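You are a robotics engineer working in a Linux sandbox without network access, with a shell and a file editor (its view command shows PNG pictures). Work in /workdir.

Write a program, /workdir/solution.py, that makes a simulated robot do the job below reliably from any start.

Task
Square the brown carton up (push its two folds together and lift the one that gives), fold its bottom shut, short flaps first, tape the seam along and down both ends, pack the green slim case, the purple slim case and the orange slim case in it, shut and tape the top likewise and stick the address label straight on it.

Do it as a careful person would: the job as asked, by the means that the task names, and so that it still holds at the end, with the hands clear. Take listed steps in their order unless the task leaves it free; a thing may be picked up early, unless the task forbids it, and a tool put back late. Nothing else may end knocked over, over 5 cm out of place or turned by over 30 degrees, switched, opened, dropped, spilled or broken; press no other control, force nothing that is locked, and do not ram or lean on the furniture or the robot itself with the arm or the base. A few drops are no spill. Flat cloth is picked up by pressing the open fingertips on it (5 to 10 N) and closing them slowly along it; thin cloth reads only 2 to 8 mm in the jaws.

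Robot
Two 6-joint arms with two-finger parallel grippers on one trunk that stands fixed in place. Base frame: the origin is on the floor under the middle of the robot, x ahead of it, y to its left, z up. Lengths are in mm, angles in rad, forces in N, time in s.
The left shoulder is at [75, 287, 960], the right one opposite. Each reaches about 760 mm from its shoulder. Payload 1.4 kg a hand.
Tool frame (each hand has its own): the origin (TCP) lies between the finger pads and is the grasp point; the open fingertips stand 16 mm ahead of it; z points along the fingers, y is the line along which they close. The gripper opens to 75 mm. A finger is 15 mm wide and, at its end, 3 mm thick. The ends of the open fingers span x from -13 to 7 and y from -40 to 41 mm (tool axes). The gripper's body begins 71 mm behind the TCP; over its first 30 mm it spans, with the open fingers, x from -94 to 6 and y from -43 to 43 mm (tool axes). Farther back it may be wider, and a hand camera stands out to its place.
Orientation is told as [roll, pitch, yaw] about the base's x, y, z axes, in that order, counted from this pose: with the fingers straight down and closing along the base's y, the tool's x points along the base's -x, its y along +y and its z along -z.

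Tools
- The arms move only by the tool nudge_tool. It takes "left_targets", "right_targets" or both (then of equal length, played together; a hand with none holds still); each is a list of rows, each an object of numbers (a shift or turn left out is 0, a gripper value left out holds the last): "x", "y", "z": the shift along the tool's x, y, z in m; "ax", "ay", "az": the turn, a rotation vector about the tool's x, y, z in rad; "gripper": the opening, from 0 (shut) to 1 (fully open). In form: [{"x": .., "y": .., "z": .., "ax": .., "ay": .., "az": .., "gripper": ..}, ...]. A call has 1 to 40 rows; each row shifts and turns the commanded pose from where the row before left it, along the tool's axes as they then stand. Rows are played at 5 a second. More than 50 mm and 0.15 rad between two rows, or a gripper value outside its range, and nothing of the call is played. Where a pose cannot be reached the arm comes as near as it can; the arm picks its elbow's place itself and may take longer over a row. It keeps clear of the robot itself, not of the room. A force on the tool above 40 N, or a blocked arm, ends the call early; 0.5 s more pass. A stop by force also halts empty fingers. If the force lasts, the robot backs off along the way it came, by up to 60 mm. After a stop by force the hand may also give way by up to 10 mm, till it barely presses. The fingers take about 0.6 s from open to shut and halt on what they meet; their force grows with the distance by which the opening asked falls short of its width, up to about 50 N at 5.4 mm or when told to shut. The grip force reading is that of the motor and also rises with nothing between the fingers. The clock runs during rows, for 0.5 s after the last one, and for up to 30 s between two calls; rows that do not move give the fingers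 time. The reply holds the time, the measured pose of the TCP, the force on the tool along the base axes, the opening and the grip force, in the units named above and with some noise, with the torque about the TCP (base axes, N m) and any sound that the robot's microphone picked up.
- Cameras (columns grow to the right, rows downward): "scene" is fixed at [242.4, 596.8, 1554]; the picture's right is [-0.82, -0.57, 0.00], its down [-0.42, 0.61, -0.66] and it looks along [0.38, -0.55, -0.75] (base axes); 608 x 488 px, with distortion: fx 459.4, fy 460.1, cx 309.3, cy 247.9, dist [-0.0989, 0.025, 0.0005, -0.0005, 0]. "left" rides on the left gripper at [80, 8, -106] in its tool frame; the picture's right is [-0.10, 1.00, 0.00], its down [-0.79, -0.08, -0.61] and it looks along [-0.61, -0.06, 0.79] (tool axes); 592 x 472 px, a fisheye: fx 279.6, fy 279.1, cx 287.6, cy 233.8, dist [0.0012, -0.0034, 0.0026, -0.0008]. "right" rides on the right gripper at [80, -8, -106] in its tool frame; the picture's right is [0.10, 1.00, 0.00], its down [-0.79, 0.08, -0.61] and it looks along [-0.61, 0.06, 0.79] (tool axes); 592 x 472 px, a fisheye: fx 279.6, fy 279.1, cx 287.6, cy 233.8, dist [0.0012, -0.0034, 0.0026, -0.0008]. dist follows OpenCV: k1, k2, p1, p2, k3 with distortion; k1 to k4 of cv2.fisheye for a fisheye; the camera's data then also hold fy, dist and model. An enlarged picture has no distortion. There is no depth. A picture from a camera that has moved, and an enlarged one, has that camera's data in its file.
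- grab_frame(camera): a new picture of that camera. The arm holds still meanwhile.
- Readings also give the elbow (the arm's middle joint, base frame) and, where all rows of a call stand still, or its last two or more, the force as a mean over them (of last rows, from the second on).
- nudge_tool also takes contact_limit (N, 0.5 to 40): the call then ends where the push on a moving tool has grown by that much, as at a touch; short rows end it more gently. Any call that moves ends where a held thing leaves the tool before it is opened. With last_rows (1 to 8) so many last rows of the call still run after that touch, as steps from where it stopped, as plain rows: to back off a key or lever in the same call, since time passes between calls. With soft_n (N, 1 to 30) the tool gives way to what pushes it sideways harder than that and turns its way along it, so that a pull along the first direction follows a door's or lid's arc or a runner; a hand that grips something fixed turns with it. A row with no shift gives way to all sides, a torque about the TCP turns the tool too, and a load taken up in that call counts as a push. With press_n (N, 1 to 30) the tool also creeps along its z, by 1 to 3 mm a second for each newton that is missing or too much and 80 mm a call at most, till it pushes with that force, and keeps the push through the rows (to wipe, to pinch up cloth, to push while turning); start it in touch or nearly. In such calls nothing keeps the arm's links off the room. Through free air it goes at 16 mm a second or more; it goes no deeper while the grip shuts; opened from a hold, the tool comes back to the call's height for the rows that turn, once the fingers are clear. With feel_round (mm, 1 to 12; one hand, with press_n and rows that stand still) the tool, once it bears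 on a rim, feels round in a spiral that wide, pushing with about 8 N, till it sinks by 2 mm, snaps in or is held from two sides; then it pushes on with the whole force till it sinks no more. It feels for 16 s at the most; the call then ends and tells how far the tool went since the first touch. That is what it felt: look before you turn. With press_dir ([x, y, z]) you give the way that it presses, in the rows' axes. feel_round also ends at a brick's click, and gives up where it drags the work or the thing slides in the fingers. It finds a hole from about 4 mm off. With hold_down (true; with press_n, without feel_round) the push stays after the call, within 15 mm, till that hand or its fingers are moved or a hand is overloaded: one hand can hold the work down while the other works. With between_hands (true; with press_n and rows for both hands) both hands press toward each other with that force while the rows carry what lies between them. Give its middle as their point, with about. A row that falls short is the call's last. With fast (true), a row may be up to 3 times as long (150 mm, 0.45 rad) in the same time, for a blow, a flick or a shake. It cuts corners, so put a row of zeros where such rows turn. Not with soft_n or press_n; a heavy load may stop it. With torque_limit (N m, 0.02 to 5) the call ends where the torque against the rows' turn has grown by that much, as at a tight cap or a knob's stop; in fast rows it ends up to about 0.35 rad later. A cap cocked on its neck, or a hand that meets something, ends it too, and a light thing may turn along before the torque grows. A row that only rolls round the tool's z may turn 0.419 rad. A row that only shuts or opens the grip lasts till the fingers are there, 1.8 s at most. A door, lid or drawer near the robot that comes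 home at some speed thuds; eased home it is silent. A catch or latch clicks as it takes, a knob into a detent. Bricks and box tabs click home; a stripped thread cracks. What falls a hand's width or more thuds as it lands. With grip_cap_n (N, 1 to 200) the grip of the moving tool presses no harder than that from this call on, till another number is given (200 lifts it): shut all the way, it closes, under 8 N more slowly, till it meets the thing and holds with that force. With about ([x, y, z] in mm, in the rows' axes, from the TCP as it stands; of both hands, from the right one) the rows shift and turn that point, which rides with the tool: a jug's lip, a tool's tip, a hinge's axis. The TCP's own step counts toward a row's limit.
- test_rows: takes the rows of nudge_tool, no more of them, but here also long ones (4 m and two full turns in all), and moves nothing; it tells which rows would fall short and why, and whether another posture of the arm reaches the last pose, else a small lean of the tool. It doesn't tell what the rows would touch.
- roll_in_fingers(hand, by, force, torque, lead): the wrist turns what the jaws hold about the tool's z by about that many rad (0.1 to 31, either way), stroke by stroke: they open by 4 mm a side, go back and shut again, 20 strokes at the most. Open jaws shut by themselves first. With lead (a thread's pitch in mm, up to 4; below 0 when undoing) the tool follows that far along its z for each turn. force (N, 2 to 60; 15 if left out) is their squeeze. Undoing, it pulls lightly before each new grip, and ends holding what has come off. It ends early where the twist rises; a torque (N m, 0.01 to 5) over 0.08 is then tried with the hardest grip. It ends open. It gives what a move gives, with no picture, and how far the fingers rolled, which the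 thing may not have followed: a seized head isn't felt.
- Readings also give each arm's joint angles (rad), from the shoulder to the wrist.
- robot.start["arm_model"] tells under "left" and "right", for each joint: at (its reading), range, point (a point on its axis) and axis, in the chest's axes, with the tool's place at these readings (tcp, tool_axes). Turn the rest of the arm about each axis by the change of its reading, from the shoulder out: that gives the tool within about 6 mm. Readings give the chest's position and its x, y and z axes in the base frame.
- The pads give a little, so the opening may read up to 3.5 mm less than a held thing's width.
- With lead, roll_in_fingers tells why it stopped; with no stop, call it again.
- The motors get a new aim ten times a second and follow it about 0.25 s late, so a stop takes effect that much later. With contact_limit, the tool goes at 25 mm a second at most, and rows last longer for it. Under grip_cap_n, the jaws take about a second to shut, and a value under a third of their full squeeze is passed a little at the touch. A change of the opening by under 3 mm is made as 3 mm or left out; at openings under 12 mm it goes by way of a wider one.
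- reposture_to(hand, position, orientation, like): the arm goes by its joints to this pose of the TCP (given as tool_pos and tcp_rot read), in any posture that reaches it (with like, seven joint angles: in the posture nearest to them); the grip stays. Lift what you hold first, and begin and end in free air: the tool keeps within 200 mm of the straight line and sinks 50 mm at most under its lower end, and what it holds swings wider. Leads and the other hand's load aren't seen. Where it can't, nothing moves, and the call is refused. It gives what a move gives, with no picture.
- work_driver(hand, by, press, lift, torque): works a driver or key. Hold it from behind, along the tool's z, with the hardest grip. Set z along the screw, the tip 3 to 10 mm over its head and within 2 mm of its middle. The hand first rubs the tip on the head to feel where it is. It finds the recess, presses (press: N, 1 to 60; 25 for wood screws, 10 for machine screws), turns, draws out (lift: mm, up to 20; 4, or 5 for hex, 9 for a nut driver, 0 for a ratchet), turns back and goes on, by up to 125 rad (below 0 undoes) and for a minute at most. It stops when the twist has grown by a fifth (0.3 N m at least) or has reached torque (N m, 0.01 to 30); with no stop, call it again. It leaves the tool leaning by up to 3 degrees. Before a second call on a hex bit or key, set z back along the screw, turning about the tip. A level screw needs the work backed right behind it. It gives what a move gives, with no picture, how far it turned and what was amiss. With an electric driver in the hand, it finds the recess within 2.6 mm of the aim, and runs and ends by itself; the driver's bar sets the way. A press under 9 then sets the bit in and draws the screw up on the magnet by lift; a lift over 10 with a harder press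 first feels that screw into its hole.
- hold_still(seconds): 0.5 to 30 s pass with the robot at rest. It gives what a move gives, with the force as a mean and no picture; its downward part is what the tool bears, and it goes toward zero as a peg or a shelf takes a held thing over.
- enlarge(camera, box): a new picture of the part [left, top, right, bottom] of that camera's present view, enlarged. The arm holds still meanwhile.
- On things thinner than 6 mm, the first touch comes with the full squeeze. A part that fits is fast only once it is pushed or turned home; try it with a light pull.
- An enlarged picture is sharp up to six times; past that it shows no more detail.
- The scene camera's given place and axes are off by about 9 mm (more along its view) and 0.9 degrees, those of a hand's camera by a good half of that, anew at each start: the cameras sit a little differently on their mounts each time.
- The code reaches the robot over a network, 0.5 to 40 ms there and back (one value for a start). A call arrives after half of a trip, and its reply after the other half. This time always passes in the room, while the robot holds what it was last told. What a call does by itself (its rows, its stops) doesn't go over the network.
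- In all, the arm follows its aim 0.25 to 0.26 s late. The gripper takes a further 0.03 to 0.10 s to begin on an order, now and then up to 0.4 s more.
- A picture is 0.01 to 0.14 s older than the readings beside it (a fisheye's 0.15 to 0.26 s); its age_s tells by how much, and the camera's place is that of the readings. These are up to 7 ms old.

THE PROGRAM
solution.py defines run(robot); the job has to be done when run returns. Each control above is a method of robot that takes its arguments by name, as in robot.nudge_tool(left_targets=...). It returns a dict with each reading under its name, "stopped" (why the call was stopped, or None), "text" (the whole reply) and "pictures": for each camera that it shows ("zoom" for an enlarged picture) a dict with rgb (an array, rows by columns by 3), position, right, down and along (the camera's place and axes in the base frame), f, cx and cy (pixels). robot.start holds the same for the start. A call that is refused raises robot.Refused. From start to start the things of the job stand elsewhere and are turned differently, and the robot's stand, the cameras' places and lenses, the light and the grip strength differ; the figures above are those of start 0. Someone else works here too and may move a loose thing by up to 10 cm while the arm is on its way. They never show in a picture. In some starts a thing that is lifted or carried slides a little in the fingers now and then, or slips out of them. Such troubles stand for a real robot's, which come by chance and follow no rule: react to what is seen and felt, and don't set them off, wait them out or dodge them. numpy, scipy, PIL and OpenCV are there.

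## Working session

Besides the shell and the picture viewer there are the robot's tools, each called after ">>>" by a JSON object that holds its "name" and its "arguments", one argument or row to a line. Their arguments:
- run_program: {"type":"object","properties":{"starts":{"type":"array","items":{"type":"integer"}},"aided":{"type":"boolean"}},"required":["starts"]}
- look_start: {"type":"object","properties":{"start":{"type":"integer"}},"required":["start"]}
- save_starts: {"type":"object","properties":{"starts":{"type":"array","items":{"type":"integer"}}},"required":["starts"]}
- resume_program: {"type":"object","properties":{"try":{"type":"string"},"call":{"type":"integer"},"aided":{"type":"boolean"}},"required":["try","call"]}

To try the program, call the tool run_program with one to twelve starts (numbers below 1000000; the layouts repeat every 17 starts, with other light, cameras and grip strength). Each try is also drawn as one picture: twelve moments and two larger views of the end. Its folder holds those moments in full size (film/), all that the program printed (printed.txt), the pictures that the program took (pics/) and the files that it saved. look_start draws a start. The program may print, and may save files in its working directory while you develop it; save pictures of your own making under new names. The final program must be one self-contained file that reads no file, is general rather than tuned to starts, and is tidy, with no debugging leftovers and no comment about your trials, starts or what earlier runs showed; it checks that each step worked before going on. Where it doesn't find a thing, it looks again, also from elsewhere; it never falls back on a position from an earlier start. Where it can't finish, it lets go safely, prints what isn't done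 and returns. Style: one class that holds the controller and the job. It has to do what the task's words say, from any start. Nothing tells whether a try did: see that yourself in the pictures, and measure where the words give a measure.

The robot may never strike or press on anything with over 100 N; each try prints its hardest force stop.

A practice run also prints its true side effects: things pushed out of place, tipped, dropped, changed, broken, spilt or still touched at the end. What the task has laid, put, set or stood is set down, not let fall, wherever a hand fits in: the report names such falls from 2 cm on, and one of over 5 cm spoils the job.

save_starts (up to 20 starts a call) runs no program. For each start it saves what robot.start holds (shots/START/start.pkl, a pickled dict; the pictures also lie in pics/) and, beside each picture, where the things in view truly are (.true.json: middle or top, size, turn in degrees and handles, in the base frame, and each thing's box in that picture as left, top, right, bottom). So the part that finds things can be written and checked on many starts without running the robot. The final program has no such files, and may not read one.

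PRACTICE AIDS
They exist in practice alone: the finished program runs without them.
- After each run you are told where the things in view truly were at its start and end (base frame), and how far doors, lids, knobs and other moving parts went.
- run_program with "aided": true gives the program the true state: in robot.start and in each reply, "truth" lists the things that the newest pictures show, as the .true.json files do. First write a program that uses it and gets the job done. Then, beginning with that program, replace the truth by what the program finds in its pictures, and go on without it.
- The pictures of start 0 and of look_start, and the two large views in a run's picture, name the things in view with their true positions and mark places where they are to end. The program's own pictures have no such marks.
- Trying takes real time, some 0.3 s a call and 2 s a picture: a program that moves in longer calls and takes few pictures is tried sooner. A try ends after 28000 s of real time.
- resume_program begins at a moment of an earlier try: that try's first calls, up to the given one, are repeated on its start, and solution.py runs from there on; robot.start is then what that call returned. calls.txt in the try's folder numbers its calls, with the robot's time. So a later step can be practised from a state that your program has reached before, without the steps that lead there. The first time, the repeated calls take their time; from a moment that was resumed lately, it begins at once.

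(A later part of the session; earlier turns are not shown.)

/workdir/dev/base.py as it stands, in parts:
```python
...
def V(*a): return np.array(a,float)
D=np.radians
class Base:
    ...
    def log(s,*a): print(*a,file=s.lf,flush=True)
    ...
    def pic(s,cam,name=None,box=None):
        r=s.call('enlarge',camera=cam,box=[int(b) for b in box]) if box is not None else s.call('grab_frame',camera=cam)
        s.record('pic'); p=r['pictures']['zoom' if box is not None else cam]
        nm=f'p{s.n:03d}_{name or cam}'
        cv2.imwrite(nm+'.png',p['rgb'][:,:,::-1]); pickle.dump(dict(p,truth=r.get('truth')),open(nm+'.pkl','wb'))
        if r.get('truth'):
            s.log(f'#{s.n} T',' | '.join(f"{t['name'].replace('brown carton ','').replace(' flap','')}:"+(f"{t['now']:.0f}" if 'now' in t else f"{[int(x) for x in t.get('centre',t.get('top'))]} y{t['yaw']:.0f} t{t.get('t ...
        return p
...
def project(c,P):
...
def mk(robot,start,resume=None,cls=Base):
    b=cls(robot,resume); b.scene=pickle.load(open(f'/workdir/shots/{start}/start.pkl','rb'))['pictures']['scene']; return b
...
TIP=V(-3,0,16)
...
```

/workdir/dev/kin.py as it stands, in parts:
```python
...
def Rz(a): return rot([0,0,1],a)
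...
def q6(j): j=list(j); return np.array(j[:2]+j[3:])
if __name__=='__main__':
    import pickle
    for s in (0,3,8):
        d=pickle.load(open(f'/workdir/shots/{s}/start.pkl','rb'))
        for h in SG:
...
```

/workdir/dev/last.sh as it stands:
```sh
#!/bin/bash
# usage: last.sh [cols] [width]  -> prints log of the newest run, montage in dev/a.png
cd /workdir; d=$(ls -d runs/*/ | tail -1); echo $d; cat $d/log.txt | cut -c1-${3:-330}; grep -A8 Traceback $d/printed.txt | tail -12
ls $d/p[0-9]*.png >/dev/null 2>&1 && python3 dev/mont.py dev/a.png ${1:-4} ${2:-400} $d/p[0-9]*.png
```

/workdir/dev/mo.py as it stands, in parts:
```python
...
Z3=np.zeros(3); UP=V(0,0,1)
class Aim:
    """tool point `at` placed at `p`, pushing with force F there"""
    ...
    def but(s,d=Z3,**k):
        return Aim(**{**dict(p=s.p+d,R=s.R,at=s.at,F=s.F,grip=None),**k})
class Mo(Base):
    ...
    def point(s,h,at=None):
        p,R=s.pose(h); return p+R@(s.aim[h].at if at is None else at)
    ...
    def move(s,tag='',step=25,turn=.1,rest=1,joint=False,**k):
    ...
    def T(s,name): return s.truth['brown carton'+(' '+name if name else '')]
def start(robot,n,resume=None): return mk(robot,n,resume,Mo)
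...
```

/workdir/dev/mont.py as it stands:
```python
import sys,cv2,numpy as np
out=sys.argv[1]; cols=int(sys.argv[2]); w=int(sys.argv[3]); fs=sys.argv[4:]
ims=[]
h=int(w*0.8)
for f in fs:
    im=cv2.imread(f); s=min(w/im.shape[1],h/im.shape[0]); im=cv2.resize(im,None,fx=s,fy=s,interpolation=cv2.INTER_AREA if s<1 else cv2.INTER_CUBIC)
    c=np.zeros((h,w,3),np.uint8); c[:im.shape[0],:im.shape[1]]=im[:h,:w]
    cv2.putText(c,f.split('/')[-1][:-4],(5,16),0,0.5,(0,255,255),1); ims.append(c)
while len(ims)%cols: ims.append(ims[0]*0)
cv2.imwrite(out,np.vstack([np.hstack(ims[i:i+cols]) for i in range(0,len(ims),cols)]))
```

>>> {"name": "run_program", "arguments": {
  "starts": [4],
  "aided": true
}}

```text
start 4: the program ran to its end; ended at 13 s after 6 calls; force stops 0; side effects: parcel is still touched; parcel right is still touched; picture: runs/032_start4/film.png
truly, at the start (base frame, mm): brown carton middle [435.0, 235.0, 742.0], turned -90.0 degrees; green slim case middle [317.0, -175.0, 759.0], turned -90.0 degrees; brown carton inside top [390.0, 235.0, 828.0], turned -90.0 degrees; purple slim case middle [401.0, -175.0, 759.0], turned -90.0 degrees; orange slim case middle [485.0, -175.0, 759.0], turned -90.0 degrees; address label middle [605.0, -180.0, 815.0], turned -90.0 degrees; brown carton right bottom flap middle [345.0, 40.0, 745.0], turned to -0.0 degrees (shut 90.0, open 0.0); brown carton back bottom flap middle [341.0, 65.0, 752.0], turned to 0.0 degrees (shut 90.0, open 0.0); brown carton back wall middle [435.0, 65.0, 752.0], turned to 178.0 degrees (shut 90.0, open 0.0); brown carton front bottom flap middle [341.0, 235.0, 742.0], turned to 0.0 degrees (shut 90.0, open 0.0); brown carton left bottom flap middle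 [345.0, 260.0, 749.0], turned to 0.0 degrees (shut 90.0, open 0.0); brown carton back top flap middle [529.0, 65.0, 752.0], turned to 0.0 degrees (shut 90.0, open 0.0); brown carton left wall middle [435.0, 260.0, 749.0], turned to 2.0 degrees (shut 90.0, open 0.0); label feeder middle [631.0, -180.0, 777.0], turned -90.0 degrees; brown carton front top flap middle [529.0, 235.0, 742.0], turned to 0.0 degrees (shut 90.0, open 0.0); brown carton left top flap middle [525.0, 260.0, 749.0], turned to 0.0 degrees (shut 90.0, open 0.0)
truly, at the end (base frame, mm): green slim case middle [317.0, -175.0, 759.0], turned -90.0 degrees; brown carton inside top [391.0, 235.0, 841.0], turned -89.0 degrees; purple slim case middle [391.0, -234.0, 759.0], turned -90.0 degrees; orange slim case middle [485.0, -175.0, 759.0], turned -90.0 degrees; address label middle [605.0, -180.0, 815.0], turned -90.0 degrees; brown carton left wall middle [435.0, 251.0, 759.0], turned to 2.0 degrees (shut 90.0, open 0.0); brown carton right wall middle [438.0, 32.0, 781.0], turned to 2.0 degrees (shut 90.0, open 0.0); brown carton back wall middle [437.0, 58.0, 785.0], turned to 178.0 degrees (shut 90.0, open 0.0); brown carton left bottom flap middle [345.0, 250.0, 758.0], turned to 0.0 degrees (shut 90.0, open 0.0); brown carton left top flap middle [525.0, 252.0, 759.0], turned to 0.0 degrees (shut 90.0, open 0.0); brown carton right bottom flap middle [348.0, 31.0, 781.0], turned to -0.0 degrees (shut 90.0, open 0.0); brown carton right top flap middle [527.0, 33.0, 782.0], turned to -0.0 degrees (shut 90.0, open 0.0); brown carton front bottom flap middle [342.0, 224.0, 755.0], turned to 0.1 degrees (shut 90.0, open 0.0); brown carton front top flap middle [529.0, 226.0, 755.0], turned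 to 0.0 degrees (shut 90.0, open 0.0); brown carton back bottom flap middle [343.0, 57.0, 785.0], turned to 0.0 degrees (shut 90.0, open 0.0); red tape gun middle [469.0, 484.0, 769.0], turned 10.0 degrees
truly, parts that move: brown carton right bottom flap turns from 90 (shut) to 0 (open) degrees: -0 at the start, -0 to -0 on the way, -0 at the end; brown carton back bottom flap turns from 90 (shut) to 0 (open) degrees: 0 at the start, 0 to 0 on the way, 0 at the end; brown carton back wall turns from 90 (shut) to 0 (open) degrees: 178 at the start, 178 to 178 on the way, 178 at the end; brown carton front bottom flap turns from 90 (shut) to 0 (open) degrees: 0 at the start, 0 to 0.1 on the way, 0.1 at the end; brown carton left bottom flap turns from 90 (shut) to 0 (open) degrees: 0 at the start, 0 to 0 on the way, 0 at the end; brown carton back top flap turns from 90 (shut) to 0 (open) degrees: 0 at the start, 0 to 0 on the way, 0 at the end; brown carton left wall turns from 90 (shut) to 0 (open) degrees: 2 at the start, 2 to 2 on the way, 2 at the end; brown carton front top flap turns from 90 (shut) to 0 (open) degrees: 0 at the start, 0 to 0 on the way, 0 at the end
```

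```bash
cd /workdir; dev/last.sh 5 320 | tail -n +4
```

```text
#2 t=6.2 l p[437. 363.1 743.4] e[2. 3.1 1.4] r[ 0.5 -0.2 0.1] F[-1 3 6] g0.0
#2 t=6.2 r p[433.4 -51.6 746.7] e[-1.6 -3.6 -0.3] r[-1.1 0.1 0.1] F[ 0 -2 6] g8.5
#3 t=8.1 touch l p[438.8 339.8 744.5] e[3.8 3.4 1.1] r[ 0.8 -1.  0. ] F[4 7 1] g0.0
#4 t=9.9 squeeze l p[436.8 330.6 745.1] e[ 1.8 -5.8 1.7] r[-0.6 -0.4 0.1] F[ 1 16 3] g0.0
#4 t=9.9 squeeze r p[433.2 -47.3 748.9] e[-0.2 4.3 2.2] r[ 0. -0.5 0.5] F[ 6 -13  5] g7.8
#5 t=12.9 arc l p[437. 332. 745.3] e[ 2. -1.6 2.4] r[-0.4 -0.5 0.2] F[ 4 13 1] g0.0
#5 t=12.9 arc r p[436.3 -45.5 796.7] e[ 1.3 -10.8 -16.8] r[-3.9 -0.8 -0.5] F[ 6 -9 -1] g7.8
#6 T brown carton:[436, 225, 755] y-89 t7 | left wall:2
```

View /workdir/dev/a.png

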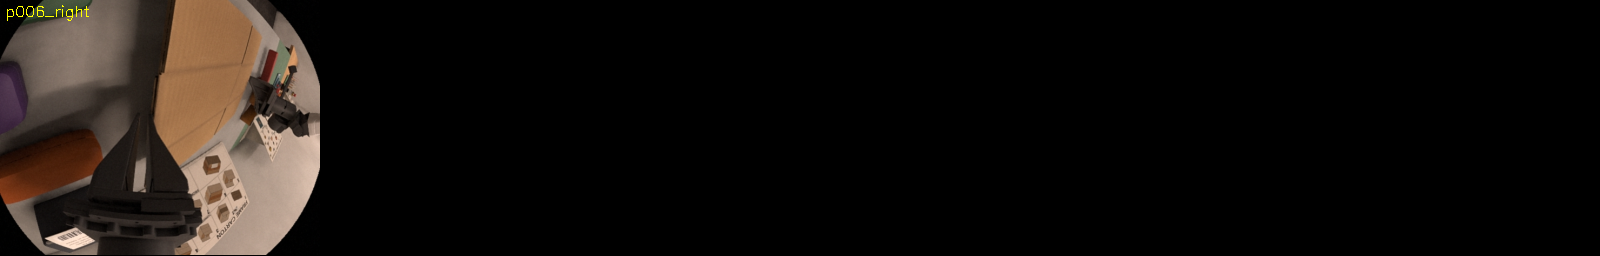

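```bash
cd /workdir; cat > solution.py <<'E'
import sys; sys.path.insert(0,'/workdir/dev')
from mo import *
def run(robot):
    b=start(robot,4); b.keep=lambda n:False; b.show=lambda *a:None
    def trial(wR,wL,tL,tR,F):
        RL=Rx(D(-tL))@R0; RR=Rx(D(tR))@R0; f=V(-3,wR/2+2.2,16); g=V(-3,-wL/2-2.2,16)
        t=b.T(''); c=np.array(t['centre']); e=Rz(D(t['yaw']+180))@V(1,0,0)
        A=c+e*110; C=c-e*280; A[2]=742; C[2]=740+(wR+4.4)*np.sin(D(tR))
        b.move(left=Aim(A+V(0,30,50),RL,g,grip=wL),right=Aim(C+V(0,-18,50),RR,f,grip=wR))
        b.move(left=Aim(A+V(0,30,0),RL,g,(0,0,-3)),right=Aim(C+V(0,-14,0),RR,f,(0,0,-3)),step=12)
        z0=b.point('right')[2]; y=max(C[1],0)
        b.move(left=Aim(V(435,y+420,742),RL,g,(0,0,-3)),right=Aim(V(435,y,z0),RR,f,(0,0,-3)),step=8)
        C=b.point('right'); zl=b.point('left')[2]
        b.move('touch',left=Aim(V(435,C[1]+386,zl),RL,g,(0,-3,-3)),step=6)
        b.move('squeeze',left=b.aim['left'].but(F=(0,-F,-4)),right=Aim(C,RR,f,(0,F,-4)))
        C2=b.point('right'); A2=b.point('left')
        b.move('arc',right=Aim(C+V(0,3,42),RR,f,(0,F,-1)),step=7); C3=b.point('right'); A3=b.point('left'); b.pic('right')
        b.log(wR,wL,tL,tR,F,'z',round(z0,1),round(C[2],1),round(C2[2],1),'zl',round(zl,1),round(A2[2],1),'dist',round(np.linalg.norm(A2-C2),1),round(np.linalg.norm(A3-C3),1),'lift',round(C3[2]-C2[2]),'TH',b.T('left wall')['now'],b.T('')['tilt'])
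        b.move(left=b.aim['left'].but(F=(0,-3,-2)),right=Aim(C+V(0,0,3),RR,f,(0,3,0)),step=10)
        b.move(left=b.aim['left'].but(V(0,25,50),F=Z3),right=Aim(C+V(0,-15,50),RR,f)); b.pic('right')
    for a in ((14,0,35,30,16),(12,0,35,30,16),(16,0,35,30,16),(18,0,35,30,16),(14,0,35,30,10),(10,4,35,30,16),(14,4,35,30,10),(14,0,50,30,10),(9,0,50,40,16),(12,0,45,40,12),(20,0,35,30,12)):
        trial(*a)
E
```

```text
(no output)
```

>>> {"name": "run_program", "arguments": {
  "starts": [4],
  "aided": true
}}

```text
start 4: the program crashed; ended at 46 s after 30 calls; force stops 0; side effects: none; picture: runs/033_start4/film.png
truly, at the start (base frame, mm): brown carton middle [435.0, 235.0, 742.0], turned -90.0 degrees; green slim case middle [317.0, -175.0, 759.0], turned -90.0 degrees; brown carton inside top [390.0, 235.0, 828.0], turned -90.0 degrees; purple slim case middle [401.0, -175.0, 759.0], turned -90.0 degrees; orange slim case middle [485.0, -175.0, 759.0], turned -90.0 degrees; address label middle [605.0, -180.0, 815.0], turned -90.0 degrees; brown carton right bottom flap middle [345.0, 40.0, 745.0], turned to -0.0 degrees (shut 90.0, open 0.0); brown carton back bottom flap middle [341.0, 65.0, 752.0], turned to 0.0 degrees (shut 90.0, open 0.0); brown carton back wall middle [435.0, 65.0, 752.0], turned to 178.0 degrees (shut 90.0, open 0.0); brown carton front bottom flap middle [341.0, 235.0, 742.0], turned to 0.0 degrees (shut 90.0, open 0.0); brown carton left bottom flap middle [345.0, 260.0, 749.0], turned to 0.0 degrees (shut 90.0, open 0.0); brown carton back top flap middle [529.0, 65.0, 752.0], turned to 0.0 degrees (shut 90.0, open 0.0); brown carton left wall middle [435.0, 260.0, 749.0], turned to 2.0 degrees (shut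 90.0, open 0.0); label feeder middle [631.0, -180.0, 777.0], turned -90.0 degrees; brown carton front top flap middle [529.0, 235.0, 742.0], turned to 0.0 degrees (shut 90.0, open 0.0); brown carton left top flap middle [525.0, 260.0, 749.0], turned to 0.0 degrees (shut 90.0, open 0.0)
truly, at the end (base frame, mm): green slim case middle [317.0, -175.0, 759.0], turned -90.0 degrees; brown carton inside top [428.0, 329.0, 828.0], turned -101.0 degrees; purple slim case middle [401.0, -175.0, 759.0], turned -90.0 degrees; orange slim case middle [490.0, -166.0, 759.0], turned -94.0 degrees; address label middle [605.0, -180.0, 815.0], turned -90.0 degrees; brown carton left bottom flap middle [389.0, 363.0, 748.0], turned to 0.2 degrees (shut 90.0, open 0.0); red tape gun middle [488.0, 475.0, 769.0], turned 69.0 degrees; brown carton left wall middle [477.0, 346.0, 749.0], turned to 2.0 degrees (shut 90.0, open 0.0); brown carton front bottom flap middle [380.0, 339.0, 742.0], turned to 0.0 degrees (shut 90.0, open 0.0); brown carton right wall middle [435.0, 129.0, 745.0], turned to 2.0 degrees (shut 90.0, open 0.0); brown carton right top flap middle [523.0, 112.0, 745.0], turned to 0.0 degrees (shut 90.0, open 0.0); brown carton back wall middle [440.0, 154.0, 752.0], turned to 178.0 degrees (shut 90.0, open 0.0); brown carton left top flap middle [565.0, 328.0, 748.0], turned to 0.2 degrees (shut 90.0, open 0.0); brown carton right bottom flap middle [347.0, 147.0, 745.0], turned to 0.0 degrees (shut 90.0, open 0.0); brown carton back top flap middle [532.0, 136.0, 751.0], turned to 0.4 degrees (shut 90.0, open 0.0); brown carton front top flap middle [564.0, 303.0, 742.0], turned to 0.0 degrees (shut 90.0, open 0.0)
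truly, parts that move: brown carton right bottom flap turns from 90 (shut) to 0 (open) degrees: -0 at the start, -0 to -0 on the way, 0 at the end; brown carton back bottom flap turns from 90 (shut) to 0 (open) degrees: 0 at the start, 0 to 0 on the way, 0 at the end; brown carton back wall turns from 90 (shut) to 0 (open) degrees: 178 at the start, 178 to 178 on the way, 178 at the end; brown carton front bottom flap turns from 90 (shut) to 0 (open) degrees: 0 at the start, 0 to 0 on the way, 0 at the end; brown carton left bottom flap turns from 90 (shut) to 0 (open) degrees: 0 at the start, 0 to 0.2 on the way, 0.2 at the end; brown carton back top flap turns from 90 (shut) to 0 (open) degrees: 0 at the start, 0 to 0.4 on the way, 0.4 at the end; brown carton left wall turns from 90 (shut) to 0 (open) degrees: 2 at the start, 2 to 2 on the way, 2 at the end; brown carton front top flap turns from 90 (shut) to 0 (open) degrees: 0 at the start, 0 to 0 on the way, 0 at the end
Traceback (most recent call last):
  File "solution.py", line 22, in run
    trial(*a)
    ~~~~~^^^^
  File "solution.py", line 9, in trial
    b.move(left=Aim(A+V(0,30,50),RL,g,grip=wL),right=Aim(C+V(0,-18,50),RR,f,grip=wR))
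    ~~~~~~^^^^^^^^^^^^^^^^^^^^^^^^^^^^^^^^^^^^^^^^^^^^^^^^^^^^^^^^^^^^^^^^^^^^^^^^^^^
  File "/workdir/dev/mo.py", line 61, in move
    if worst<-0.03: raise RuntimeError('margin '+tag)
                    ^^^^^^^^^^^^^^^^^^^^^^^^^^^^^^^^^
RuntimeError: margin
```

```bash
cd /workdir; dev/last.sh 5 320 | grep -v ' T $'
```

```text
runs/033_start4/
14 0 35 30 16 z 757.3 749.5 777.0 zl 748.3 773.8 dist 260.9 257.1 lift 44 TH 2.0 0
12 0 35 30 16 z 747.7 747.8 764.4 zl 774.1 788.7 dist 270.5 254.3 lift 56 TH 2.0 0
   !! margin  left 0.02 [-0.55, 1.22, 0.76, 1.51, 1.06, -0.64]
   !! margin  left 0.05 [-0.55, 1.23, 0.77, 1.49, 1.06, -0.64]
16 0 35 30 16 z 750.3 750.1 765.6 zl 779.7 802.5 dist 275.5 260.1 lift 50 TH 2.0 7
   !! margin  left -0.33 [-0.51, 1.48, 0.24, 1.75, 1.05, -0.6]
Traceback (most recent call last):
  File "solution.py", line 22, in run
    trial(*a)
    ~~~~~^^^^
  File "solution.py", line 9, in trial
```

```bash
cd /workdir; cat dev/tab.py | head -30; python3 - <<'E'
import json,glob
t=json.load(open(glob.glob('shots/4/pics/*scene*.true.json')[0]))
print(type(t), t.keys() if isinstance(t,dict) else '')
for x in (t if isinstance(t,list) else t.get('things',[]))[:30]:
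    if 'carton ' not in x['name'] : print(x)
E
ls runs/019_start4; grep -i -o "side effects[^;]*" -r runs/019_start4/*.txt | head
```

```text
import json,glob,pickle,numpy as np,cv2
ims=[]
for s in range(17):
    th={}
    for c in ['scene','left','right']:
        for t in json.load(open(f'shots/{s}/pics/000_{c}.true.json'))['things']:
            th.setdefault(t['name'],t)
    d=pickle.load(open(f'shots/{s}/start.pkl','rb'))
    print('==',s,'cam',d['pictures']['scene']['position'],d['pictures']['scene']['along'],d['pictures']['scene']['f'],d['pictures']['scene']['rgb'].shape,'chest',d['chest position'], d['left_tool_pos'],d['right_tool_pos'])
    for n,t in th.items():
        if 'flap' in n or 'wall' in n: continue
        print('   ',n,{k:v for k,v in t.items() if k not in('name','box')})
    im=d['pictures']['scene']['rgb'][:,:,::-1].copy()
    cv2.putText(im,str(s),(10,30),0,1,(0,0,255),2)
    ims.append(cv2.resize(im,(608,488)))
ims.append(ims[0]*0)
for k in range(3):
    cv2.imwrite(f'dev/m{k}.png',np.vstack([np.hstack(ims[k*6+r*3:k*6+r*3+3]) for r in range(2)]))
<class 'dict'> dict_keys(['time_s', 'things'])
{'name': 'brown carton', 'centre': [435.0, 235.0, 742.0], 'size': [220.0, 101.0, 4.0], 'yaw': -90.0, 'tilt': 0, 'foot_top_z': [740.0, 743.0], 'box': [241, 329, 331, 403]}
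{'name': 'green slim case', 'centre': [317.0, -175.0, 759.0], 'size': [154.0, 52.0, 38.0], 'yaw': -90.0, 'tilt': 0, 'foot_top_z': [740.0, 778.0]}
{'name': 'purple slim case', 'centre': [401.0, -175.0, 759.0], 'size': [154.0, 52.0, 38.0], 'yaw': -90.0, 'tilt': 0, 'foot_top_z': [740.0, 778.0], 'box': [370, 207, 404, 242]}
{'name': 'orange slim case', 'centre': [485.0, -175.0, 759.0], 'size': [154.0, 52.0, 38.0], 'yaw': -90.0, 'tilt': 0, 'foot_top_z': [740.0, 778.0], 'box': [339, 179, 379, 230]}
{'name': 'address label', 'centre': [605.0, -180.0, 815.0], 'size': [76.0, 114.0, 0.0], 'yaw': -90.0, 'tilt': 0, 'foot_top_z': [814.0, 816.0], 'box': [292, 154, 345, 186]}
{'name': 'label feeder', 'centre': [631.0, -180.0, 777.0], 'size': [120.0, 118.0, 75.0], 'yaw': -90.0, 'tilt': 0, 'foot_top_z': [740.0, 815.0], 'box': [278, 148, 339, 208]}
calls.txt
film
film.png
hist.pkl
log.txt
p006_left.pkl
p006_left.png
p009_left.pkl
p009_left.png
p011_left.pkl
p011_left.png
pics
printed.txt
solution.py
```

```bash
cd /workdir; cat > dev/lay.py <<'E'
import sys; sys.path.insert(0,'/workdir/dev')
from base import *
def truth(s):
    th={}
    for c in ['scene','left','right']:
        for t in json.load(open(f'/workdir/shots/{s}/pics/000_{c}.true.json'))['things']: th.setdefault(t['name'],t)
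    return th
if __name__=='__main__':
    ims=[]
    for s in range(17):
        d=pickle.load(open(f'/workdir/shots/{s}/start.pkl','rb')); c=d['pictures']['scene']; k=3.4
        X,Y=np.meshgrid(np.arange(900,0,-k),np.arange(800,-500,-k),indexing='ij')
        u=project(c,np.stack([X,Y,X*0+742],-1).reshape(-1,3)).reshape(*X.shape,2).astype(np.float32)
        im=cv2.remap(c['rgb'][:,:,::-1],u[...,0],u[...,1],cv2.INTER_LINEAR)
        px=lambda p:(int((800-p[1])/k),int((900-p[0])/k))
        for n,t in truth(s).items():
            if 'centre' in t and 'size' in t and 'carton ' not in n:
                R=Rz(D(t['yaw'])); a,b_=t['size'][0]/2,t['size'][1]/2; x0=-a
                if n=='brown carton': a=280;b_=137
                cv2.polylines(im,[np.array([px(t['centre']+R@V(x,y,0)) for x,y in((x0,-b_),(a,-b_),(a,b_),(x0,b_))])],True,(0,255,0) if 'carton' in n else (0,255,255),1)
        for x in (300,430): cv2.line(im,px((x,800)),px((x,-500)),(255,0,0),1)
        for y in (0,400): cv2.line(im,px((0,y)),px((900,y)),(255,0,0),1)
        cv2.putText(im,str(s),(5,25),0,.9,(0,0,255),2); ims.append(im)
    ims+=[ims[0]*0]*3
    cv2.imwrite('/workdir/dev/a.png',np.vstack([np.hstack(ims[r*5:r*5+5]) for r in range(4)]))
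E
python3 dev/lay.py
```

```text
(no output)
```

View /workdir/dev/a.png

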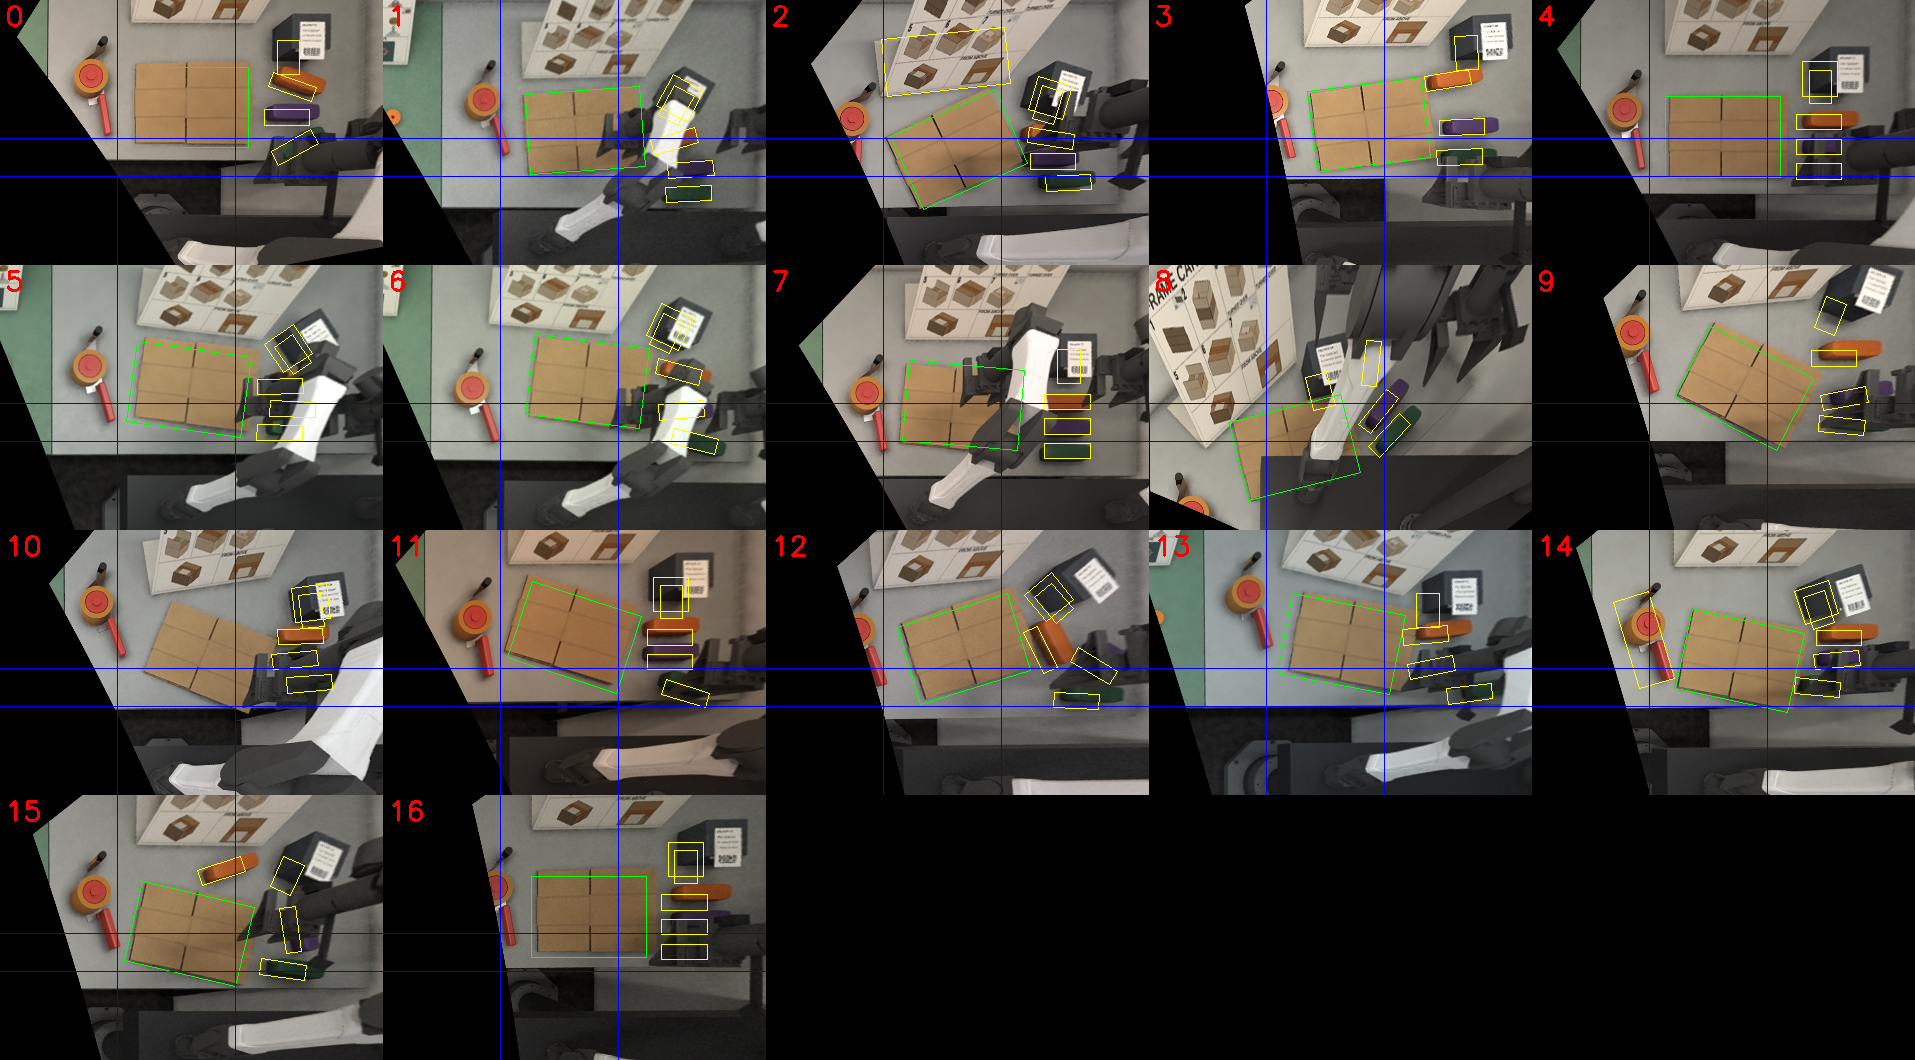

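```bash
cd /workdir
cat > dev/job.py <<'E'
from mo import *
def az(a): return V(np.cos(a),np.sin(a),0)
class Job(Mo):
    quiet=False
    def keep(s,n): return False if s.quiet else n in('brown carton','brown carton left wall')
    def show(s,*a):
        if not s.quiet or s.last['stopped']: Mo.show(s,*a)
    def flat(s):
        """fold A, and unit vector from C to A"""
        s.truth={}; s.pic('scene')
        for cam in H:
            if any('carton' in n and 'inside' not in n for n in s.truth): break
            s.pic(cam)
        for n,off in (('',110),('left wall',85),('back wall',280),('right wall',305)):
            t=s.truth.get(('brown carton '+n).strip())
            if t:
                y=D(t['yaw']); e=az(y); e=e*np.sign(e[1]); A=np.array(t['centre'])+e*off; A[2]=742; return A,e
    def tilted(s,h,e,t,pitch=0):
        fw=np.cross(e,UP); return rot(e,D(-pitch))@rot(fw,D(-SG[h]*t))@np.c_[-fw,e,-UP]
    def drag(s,A1,e1):
        A,e=s.flat()
        if np.linalg.norm(A-A1)<10 and e@e1>.999: return A,e
        def both(A,e,z,F): return {h:Aim(A-e*d+UP*z,s.tilted(h,e,22,15),TIP,-UP*F,0) for h,d in(('left',25),('right',235))}
        s.move('above',**both(A,e,60,0)); s.move('press',**both(A,e,8,6),step=15)
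        p0={h:s.point(h) for h in H}; a0=both(A,e,8,6); a1=both(A1,e1,8,6); want={h:p0[h]+a1[h].p-a0[h].p for h in H}
        for h in H: d=a1[h].p-a0[h].p; a1[h].F=a1[h].F+3*d/(np.linalg.norm(d)+5)
        s.move('drag',**a1,step=10)
        for _ in range(2):
            er={h:(want[h]-s.point(h))*V(1,1,0) for h in H}
            if max(map(np.linalg.norm,er.values()))<5: break
            s.move('more',**{h:s.aim[h].but(er[h]) for h in H},step=6)
        s.move('ease',**{h:Aim(s.point(h),s.aim[h].R,TIP,-2*UP) for h in H}); s.move('lift',**{h:s.aim[h].but(UP*80+SG[h]*e1*60,F=Z3) for h in H})
        return s.flat()
def start(robot,n,resume=None): return mk(robot,n,resume,Job)
E
cat > solution.py <<'E'
import sys; sys.path.insert(0,'/workdir/dev')
from job import *
def run(robot):
    b=start(robot,6); A1=V(450,385,742); e1=V(0,1,0)
    b.log(b.drag(A1,e1)); b.quiet=True
    def trial(wR,wL,tL,tR,F):
        A,e=b.flat()
        if np.linalg.norm(A-A1)>25 or e@e1<.995: A,e=b.drag(A1,e1)
        RL=b.tilted('left',e,tL); RR=b.tilted('right',e,tR); f=V(-3,wR/2+2.2,16); g=V(-3,-wL/2-2.2,16)
        C=A-e*390; C[2]=740+(wR+4.4)*np.sin(D(tR)); A[2]=740+(wL+4.4)*np.sin(D(tL))
        b.move(left=Aim(A+e*18+UP*50,RL,g,grip=wL),right=Aim(C-e*12+UP*50,RR,f,grip=wR))
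        b.move(left=Aim(A+e*18,RL,g,(0,0,-3)),right=Aim(C-e*12,RR,f,(0,0,-3)),step=12)
        z0=b.point('right')[2]-C[2]; C=b.point('right'); zl=b.point('left')[2]-A[2]
        b.move('touch',left=Aim((C+e*388)*V(1,1,0)+UP*A[2],RL,g,-3*e-3*UP),step=6)
        b.move('squeeze',left=b.aim['left'].but(F=-F*e-4*UP),right=Aim(C,RR,f,F*e-4*UP))
        C2=b.point('right'); A2=b.point('left')
        b.move('arc',right=Aim(C+e*3+UP*42,RR,f,F*e-UP),step=7); C3=b.point('right'); A3=b.point('left'); b.pic('right'); b.pic('left')
        b.log(wR,wL,tL,tR,F,'z0',round(z0,1),'rise',round(C2[2]-C[2],1),'zl',round(zl,1),round(A2[2]-A[2],1),'dist',round(np.linalg.norm(A2-C2),1),round(np.linalg.norm(A3-C3),1),'lift',round(C3[2]-C2[2]),'TH',[t['now'] for n,t in b.truth.items() if 'wall' in n and 'now' in t][:1])
        b.move(left=b.aim['left'].but(F=-3*e-2*UP),right=Aim(C+V(0,0,3),RR,f,3*e),step=10)
        b.move(left=b.aim['left'].but(e*25+UP*60,F=Z3),right=Aim(C-e*15+UP*60,RR,f))
    for a in ((14,0,35,30,16),(12,0,35,30,16),(16,0,35,30,16),(18,0,35,30,16),(14,0,35,30,10),(11,4,35,30,16),(14,4,35,30,10),(18,0,25,25,14),(18,5,25,25,14),(15,5,25,25,14),(21,5,25,25,14)):
        trial(*a)
E
```

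```text
(no output)
```

>>> {"name": "run_program", "arguments": {
  "starts": [6],
  "aided": true
}}

```text
start 6: the program crashed; ended at 14 s after 9 calls; force stops 0; side effects: none; picture: runs/034_start6/film.png
truly, at the start (base frame, mm): brown carton middle [514.0, 188.0, 742.0], turned -97.0 degrees; green slim case middle [299.0, -258.0, 759.0], turned -104.0 degrees; brown carton inside top [470.0, 194.0, 828.0], turned -97.0 degrees; purple slim case middle [405.0, -214.0, 759.0], turned -85.0 degrees; orange slim case middle [536.0, -206.0, 759.0], turned -105.0 degrees; address label middle [666.0, -165.0, 815.0], turned -115.0 degrees; brown carton back bottom flap middle [400.0, 31.0, 752.0], turned to 0.0 degrees (shut 90.0, open 0.0); brown carton right bottom flap middle [401.0, 6.0, 745.0], turned to -0.0 degrees (shut 90.0, open 0.0); brown carton front bottom flap middle [421.0, 200.0, 742.0], turned to 0.0 degrees (shut 90.0, open 0.0); brown carton left bottom flap middle [428.0, 224.0, 749.0], turned to 0.0 degrees (shut 90.0, open 0.0); brown carton back wall middle [493.0, 20.0, 752.0], turned to 178.0 degrees (shut 90.0, open 0.0); brown carton left wall middle [517.0, 213.0, 749.0], turned to 2.0 degrees (shut 90.0, open 0.0); brown carton back top flap middle [586.0, 8.0, 752.0], turned to 0.0 degrees (shut 90.0, open 0.0); brown carton front top flap middle [607.0, 177.0, 742.0], turned to 0.0 degrees (shut 90.0, open 0.0); brown carton left top flap middle [606.0, 202.0, 749.0], turned to 0.0 degrees (shut 90.0, open 0.0); label feeder middle [689.0, -176.0, 777.0], turned -115.0 degrees
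truly, at the end (base frame, mm): green slim case middle [299.0, -258.0, 759.0], turned -104.0 degrees; brown carton inside top [409.0, 270.0, 828.0], turned -90.0 degrees; purple slim case middle [405.0, -214.0, 759.0], turned -85.0 degrees; orange slim case middle [536.0, -206.0, 759.0], turned -105.0 degrees; address label middle [666.0, -165.0, 815.0], turned -115.0 degrees; brown carton back wall middle [453.0, 100.0, 752.0], turned to 178.0 degrees (shut 90.0, open 0.0); red tape gun middle [440.0, 495.0, 769.0], turned 19.0 degrees; brown carton back bottom flap middle [359.0, 100.0, 752.0], turned to 0.0 degrees (shut 90.0, open 0.0); brown carton back top flap middle [547.0, 99.0, 752.0], turned to 0.0 degrees (shut 90.0, open 0.0); brown carton left wall middle [454.0, 295.0, 749.0], turned to 2.0 degrees (shut 90.0, open 0.0); brown carton left bottom flap middle [364.0, 295.0, 749.0], turned to 0.0 degrees (shut 90.0, open 0.0); brown carton left top flap middle [544.0, 294.0, 749.0], turned to 0.0 degrees (shut 90.0, open 0.0); brown carton front bottom flap middle [360.0, 270.0, 742.0], turned to 0.0 degrees (shut 90.0, open 0.0); brown carton front top flap middle [548.0, 269.0, 742.0], turned to 0.0 degrees (shut 90.0, open 0.0); label feeder middle [689.0, -176.0, 777.0], turned -115.0 degrees; leaflet middle [785.0, 234.0, 873.0], turned -94.0 degrees
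truly, parts that move: brown carton back bottom flap turns from 90 (shut) to 0 (open) degrees: 0 at the start, 0 to 0 on the way, 0 at the end; brown carton right bottom flap turns from 90 (shut) to 0 (open) degrees: -0 at the start, -0 to -0 on the way, 0 at the end; brown carton front bottom flap turns from 90 (shut) to 0 (open) degrees: 0 at the start, 0 to 0 on the way, 0 at the end; brown carton left bottom flap turns from 90 (shut) to 0 (open) degrees: 0 at the start, 0 to 0 on the way, 0 at the end; brown carton back wall turns from 90 (shut) to 0 (open) degrees: 178 at the start, 178 to 178 on the way, 178 at the end; brown carton left wall turns from 90 (shut) to 0 (open) degrees: 2 at the start, 2 to 2 on the way, 2 at the end; brown carton back top flap turns from 90 (shut) to 0 (open) degrees: 0 at the start, 0 to 0 on the way, 0 at the end; brown carton front top flap turns from 90 (shut) to 0 (open) degrees: 0 at the start, 0 to 0 on the way, 0 at the end
Traceback (most recent call last):
  File "solution.py", line 5, in run
    b.log(b.drag(A1,e1)); b.quiet=True
          ~~~~~~^^^^^^^
  File "/workdir/dev/job.py", line 33, in drag
    return s.flat()
           ~~~~~~^^
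  File "/workdir/dev/job.py", line 17, in flat
    y=D(t['yaw']); e=az(y); e=e*np.sign(e[1]); A=np.array(t['centre'])+e*off; A[2]=742; return A,e
        ~^^^^^^^
KeyError: 'yaw'
```

```bash
cd /workdir; dev/last.sh 5 320 | grep -v ' T $'
```

```text
runs/034_start6/
#1 T brown carton:[514, 188, 742] y-97 t0 | left wall:2
#2 t=3.7 above l p[523.4 275.8 803.6] e[-1.  3.4 1.6] r[ 0.4 -0.2 0.5] F[-7 -1 0] g0.0
#2 t=3.7 above r p[499.2 62. 804.5] e[ 0.5 -1.9 2.5] r[ 0.3 -0.2 0.2] F[-7 -4 -1] g0.0
#3 t=5.2 press l p[513.1 275.1 747.6] e[-11.2  2.7 -2.4] r[ 0.2 2.2 -0. ] F[0 2 9] g0.0
#3 t=5.2 press r p[486.7 54.3 755.7] e[-12.1 -9.6  5.7] r[-1.4 3.  0.2] F[ 2 -2 15] g0.0
#4 t=8.4 drag l p[449.7 359.8 748.3] e[-0.3 -0.2 -1.7] r[-0.3 0.3 0.4] F[7 0 5] g0.0
#4 t=8.4 drag r p[461.2 142.7 759.5] e[11.2 -7.3 9.5] r[-0.6 -1.6 -1.2] F[ -3 -10  9] g0.0
#5 t=9.9 more l p[441.6 366.4 748.6] e[ 2.5 3.5 -1.4] r[ 0.4 -0.5 0.3] F[7 2 5] g0.0
#5 t=9.9 more r p[448.1 149.7 761.3] e[21.5 2. 11.3] r[ 1.8 -3.3 -1.5] F[10 2 6] g0.0
#6 t=11.2 more l p[439.5 365.2 748.6] e[ 3.2 6. -1.4] r[ 1. -0.8 0.3] F[5 2 4] g0.0
#6 t=11.2 more r p[437.3 149.3 761.9] e[20.8 11. 11.9] r[ 3. -3.9 -1.3] F[8 3 4] g0.0
#7 t=12.3 ease l p[439.5 365.9 749. ] e[0.1 0.7 0.4] r[ 0.3 -0.  0.1] F[-5 -2 3] g0.0
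#7 t=12.3 ease r p[436.9 145.8 760.7] e[-0.4 -3.6 -1.1] r[-0.2 -0.1 0.1] F[-8 -7 2] g0.0
#8 t=13.9 lift l p[440.9 427.1 827.3] e[ 1.4 2. -1.3] r[0.1 0.4 0.1] F[ 0 0 -3] g0.0
#8 t=13.9 lift r p[436.4 90.6 839.4] e[-0.8 1.3 -2.5] r[-0.1 0.4 0.1] F[ 5 6 -1] g0.0
#9 T left wall:2
Traceback (most recent call last):
  File "solution.py", line 5, in run
    b.log(b.drag(A1,e1)); b.quiet=True
          ~~~~~~^^^^^^^
  File "/workdir/dev/job.py", line 33, in drag
```

```bash
cd /workdir; python3 - <<'E'
s=open('dev/job.py').read()
a=s.index("        for cam in H:\n            if any"); b=s.index("    def tilted")
s=s[:a]+'''        L={'':(0,0),'left wall':(25,0),'back wall':(-170,0),'right wall':(-195,0)}
        for n,(o,d) in dict(front=(0,94),left=(25,90),back=(-170,94),right=(-195,90)).items(): L[n+' top flap']=(o,d); L[n+' bottom flap']=(o,-d)
        for cam in H+(None,):
            P=[(complex(L[n][1],L[n][0]),complex(*s.T(n)['centre'][:2])) for n in L if ('brown carton '+n).strip() in s.truth]
            if len(P)>2 or not cam: break
            s.pic(cam)
        a,b=np.array(P).T; r=((b-b.mean())*np.conj(a-a.mean())).sum(); r/=abs(r); A=b.mean()+r*(110j-a.mean())
        return V(A.real,A.imag,742),V(-r.imag,r.real,0)
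'''+s[b:]
open('dev/job.py','w').write(s)
E
```

```text
(no output)
```

>>> {"name": "run_program", "arguments": {
  "starts": [6],
  "aided": true
}}

```text
start 6: the program ran to its end; ended at 155 s after 126 calls; force stops 4, the hardest at 40 N; side effects: none; picture: runs/035_start6/film.png
truly, at the start (base frame, mm): brown carton middle [514.0, 188.0, 742.0], turned -97.0 degrees; green slim case middle [299.0, -258.0, 759.0], turned -104.0 degrees; brown carton inside top [470.0, 194.0, 828.0], turned -97.0 degrees; purple slim case middle [405.0, -214.0, 759.0], turned -85.0 degrees; orange slim case middle [536.0, -206.0, 759.0], turned -105.0 degrees; address label middle [666.0, -165.0, 815.0], turned -115.0 degrees; brown carton back bottom flap middle [400.0, 31.0, 752.0], turned to 0.0 degrees (shut 90.0, open 0.0); brown carton right bottom flap middle [401.0, 6.0, 745.0], turned to -0.0 degrees (shut 90.0, open 0.0); brown carton front bottom flap middle [421.0, 200.0, 742.0], turned to 0.0 degrees (shut 90.0, open 0.0); brown carton left bottom flap middle [428.0, 224.0, 749.0], turned to 0.0 degrees (shut 90.0, open 0.0); brown carton back wall middle [493.0, 20.0, 752.0], turned to 178.0 degrees (shut 90.0, open 0.0); brown carton left wall middle [517.0, 213.0, 749.0], turned to 2.0 degrees (shut 90.0, open 0.0); brown carton back top flap middle [586.0, 8.0, 752.0], turned to 0.0 degrees (shut 90.0, open 0.0); brown carton front top flap middle [607.0, 177.0, 742.0], turned to 0.0 degrees (shut 90.0, open 0.0); brown carton left top flap middle [606.0, 202.0, 749.0], turned to 0.0 degrees (shut 90.0, open 0.0); label feeder middle [689.0, -176.0, 777.0], turned -115.0 degrees
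truly, at the end (base frame, mm): brown carton middle [467.0, 251.0, 742.0], turned -90.0 degrees; green slim case middle [299.0, -258.0, 759.0], turned -104.0 degrees; brown carton inside top [422.0, 251.0, 828.0], turned -90.0 degrees; purple slim case middle [405.0, -214.0, 759.0], turned -85.0 degrees; orange slim case middle [536.0, -206.0, 759.0], turned -105.0 degrees; address label middle [666.0, -165.0, 815.0], turned -115.0 degrees; red tape gun middle [436.0, 399.0, 769.0], turned 10.0 degrees; brown carton right wall middle [468.0, 56.0, 745.0], turned to 2.0 degrees (shut 90.0, open 0.0); brown carton right bottom flap middle [378.0, 55.0, 745.0], turned to -0.1 degrees (shut 90.0, open 0.0); brown carton back wall middle [467.0, 81.0, 752.0], turned to 178.0 degrees (shut 90.0, open 0.0); brown carton back bottom flap middle [374.0, 81.0, 752.0], turned to 0.1 degrees (shut 90.0, open 0.0); brown carton right top flap middle [558.0, 56.0, 745.0], turned to -0.0 degrees (shut 90.0, open 0.0); brown carton left wall middle [467.0, 276.0, 749.0], turned to 2.0 degrees (shut 90.0, open 0.0); brown carton back top flap middle [561.0, 81.0, 752.0], turned to 0.1 degrees (shut 90.0, open 0.0); brown carton left top flap middle [556.0, 276.0, 748.0], turned to 0.3 degrees (shut 90.0, open 0.0); brown carton left bottom flap middle [377.0, 276.0, 748.0], turned to 0.3 degrees (shut 90.0, open 0.0)
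truly, parts that move: brown carton back bottom flap turns from 90 (shut) to 0 (open) degrees: 0 at the start, 0 to 0.1 on the way, 0.1 at the end; brown carton right bottom flap turns from 90 (shut) to 0 (open) degrees: -0 at the start, -0.1 to -0 on the way, -0.1 at the end; brown carton front bottom flap turns from 90 (shut) to 0 (open) degrees: 0 at the start, 0 to 0.1 on the way, 0 at the end; brown carton left bottom flap turns from 90 (shut) to 0 (open) degrees: 0 at the start, -0.1 to 0.3 on the way, 0.3 at the end; brown carton back wall turns from 90 (shut) to 0 (open) degrees: 178 at the start, 178 to 178 on the way, 178 at the end; brown carton left wall turns from 90 (shut) to 0 (open) degrees: 2 at the start, 2 to 2 on the way, 2 at the end; brown carton back top flap turns from 90 (shut) to 0 (open) degrees: 0 at the start, 0 to 0.1 on the way, 0.1 at the end; brown carton front top flap turns from 90 (shut) to 0 (open) degrees: 0 at the start, 0 to 0 on the way, 0 at the end
```

```bash
cd /workdir; dev/last.sh 5 320 | grep -v ' T $' | tail -n +17
```

```text
#9 T left wall:2
(array([455., 377., 742.]), array([0., 1., 0.]))
14 0 35 30 16 z0 -1.4 rise 23.0 zl 5.8 24.3 dist 267.9 261.0 lift 48 TH [178.0]
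12 0 35 30 16 z0 -1.8 rise 22.4 zl 31.7 25.9 dist 267.5 260.4 lift 46 TH [2.0]
16 0 35 30 16 z0 -1.7 rise 22.5 zl 38.8 25.2 dist 269.0 260.8 lift 46 TH [2.0]
18 0 35 30 16 z0 -1.2 rise 19.3 zl 39.8 25.4 dist 272.9 261.3 lift 52 TH [2.0]
   !! margin above right 0.04 [0.82, 1.29, 0.47, 0.91, 1.51, 0.82]
#53 t=67.2 press l p[446.1 387.9 750. ] e[-9.8 1.3 0. ] r[0.9 2.3 0. ] F[ 0 0 -1] g0.0
#53 t=67.2 press r p[441.4 171.4 762.9] e[-6.4 -5.3 12.9] r[-1.6 1.5 0. ] F[0 0 0] g0.0
     >> stopped in row 5 (right hand): the force on the tool passed its limit at 40 N (the readings are from after the stop); the commanded pose is now the measured one
14 0 35 30 10 z0 -1.6 rise 7.4 zl 18.5 16.5 dist 326.8 317.4 lift 47 TH [178.0]
11 4 35 30 16 z0 -1.8 rise 19.7 zl 51.0 35.3 dist 275.3 264.5 lift 52 TH [2.0]
#81 t=102.7 squeeze l p[449.1 346.9 797. ] e[ 2.4 -16.  52.2] r[-5.2 0.  3.2] F[-3 -2 0] g4.0
#81 t=102.7 squeeze r p[429.3 -24.2 749.4] e[-1.6 0.5 2.4] r[-1.4 0.4 0.2] F[-4 -2 1] g14.0
     >> stopped in row 3 (left hand): the force on the tool passed its limit at 40 N (the readings are from after the stop); the commanded pose is now the measured one
14 4 35 30 10 z0 -2.2 rise 2.4 zl 51.4 52.2 dist 374.7 337.1 lift 51 TH [2.0]
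   !! margin  left 0.02 [-0.42, 1.02, 0.94, 1.51, 0.94, -0.51]
18 0 25 25 14 z0 -2.3 rise 19.0 zl 50.1 15.7 dist 276.8 273.0 lift 43 TH [2.0]
18 5 25 25 14 z0 -2.3 rise 16.4 zl 50.5 14.6 dist 279.6 270.1 lift 45 TH [2.0]
#111 t=138.2 squeeze l p[470.2 362.6 797. ] e[ 9. -9.6 53.1] r[-4.3 -1.9 2.6] F[-4 -2 -1] g6.0
#111 t=138.2 squeeze r p[458.6 -11.6 748.7] e[1.4 4.1 2.2] r[-0.4 0.1 0.2] F[-2 -1 0] g14.8
     >> stopped in row 5 (left hand): the force on the tool passed its limit at 40 N (the readings are from after the stop); the commanded pose is now the measured one
15 5 25 25 14 z0 -1.8 rise 2.2 zl 51.0 53.1 dist 377.5 322.9 lift 62 TH [2.0]
#121 t=150.1 squeeze l p[472.5 369.5 798.8] e[16.4 9. 54.9] r[-0.8 -4.4 2.2] F[0 0 3] g5.9
#121 t=150.1 squeeze r p[457.1 -23.1 751.2] e[-1.  4.4 2. ] r[0.6 0.4 0.4] F[-2 -1 2] g20.6
     >> stopped in row 5 (left hand): the force on the tool passed its limit at 40 N (the readings are from after the stop); the commanded pose is now the measured one
21 5 25 25 14 z0 -1.5 rise 2.0 zl 50.6 54.9 dist 395.7 336.8 lift 60 TH [2.0]
```

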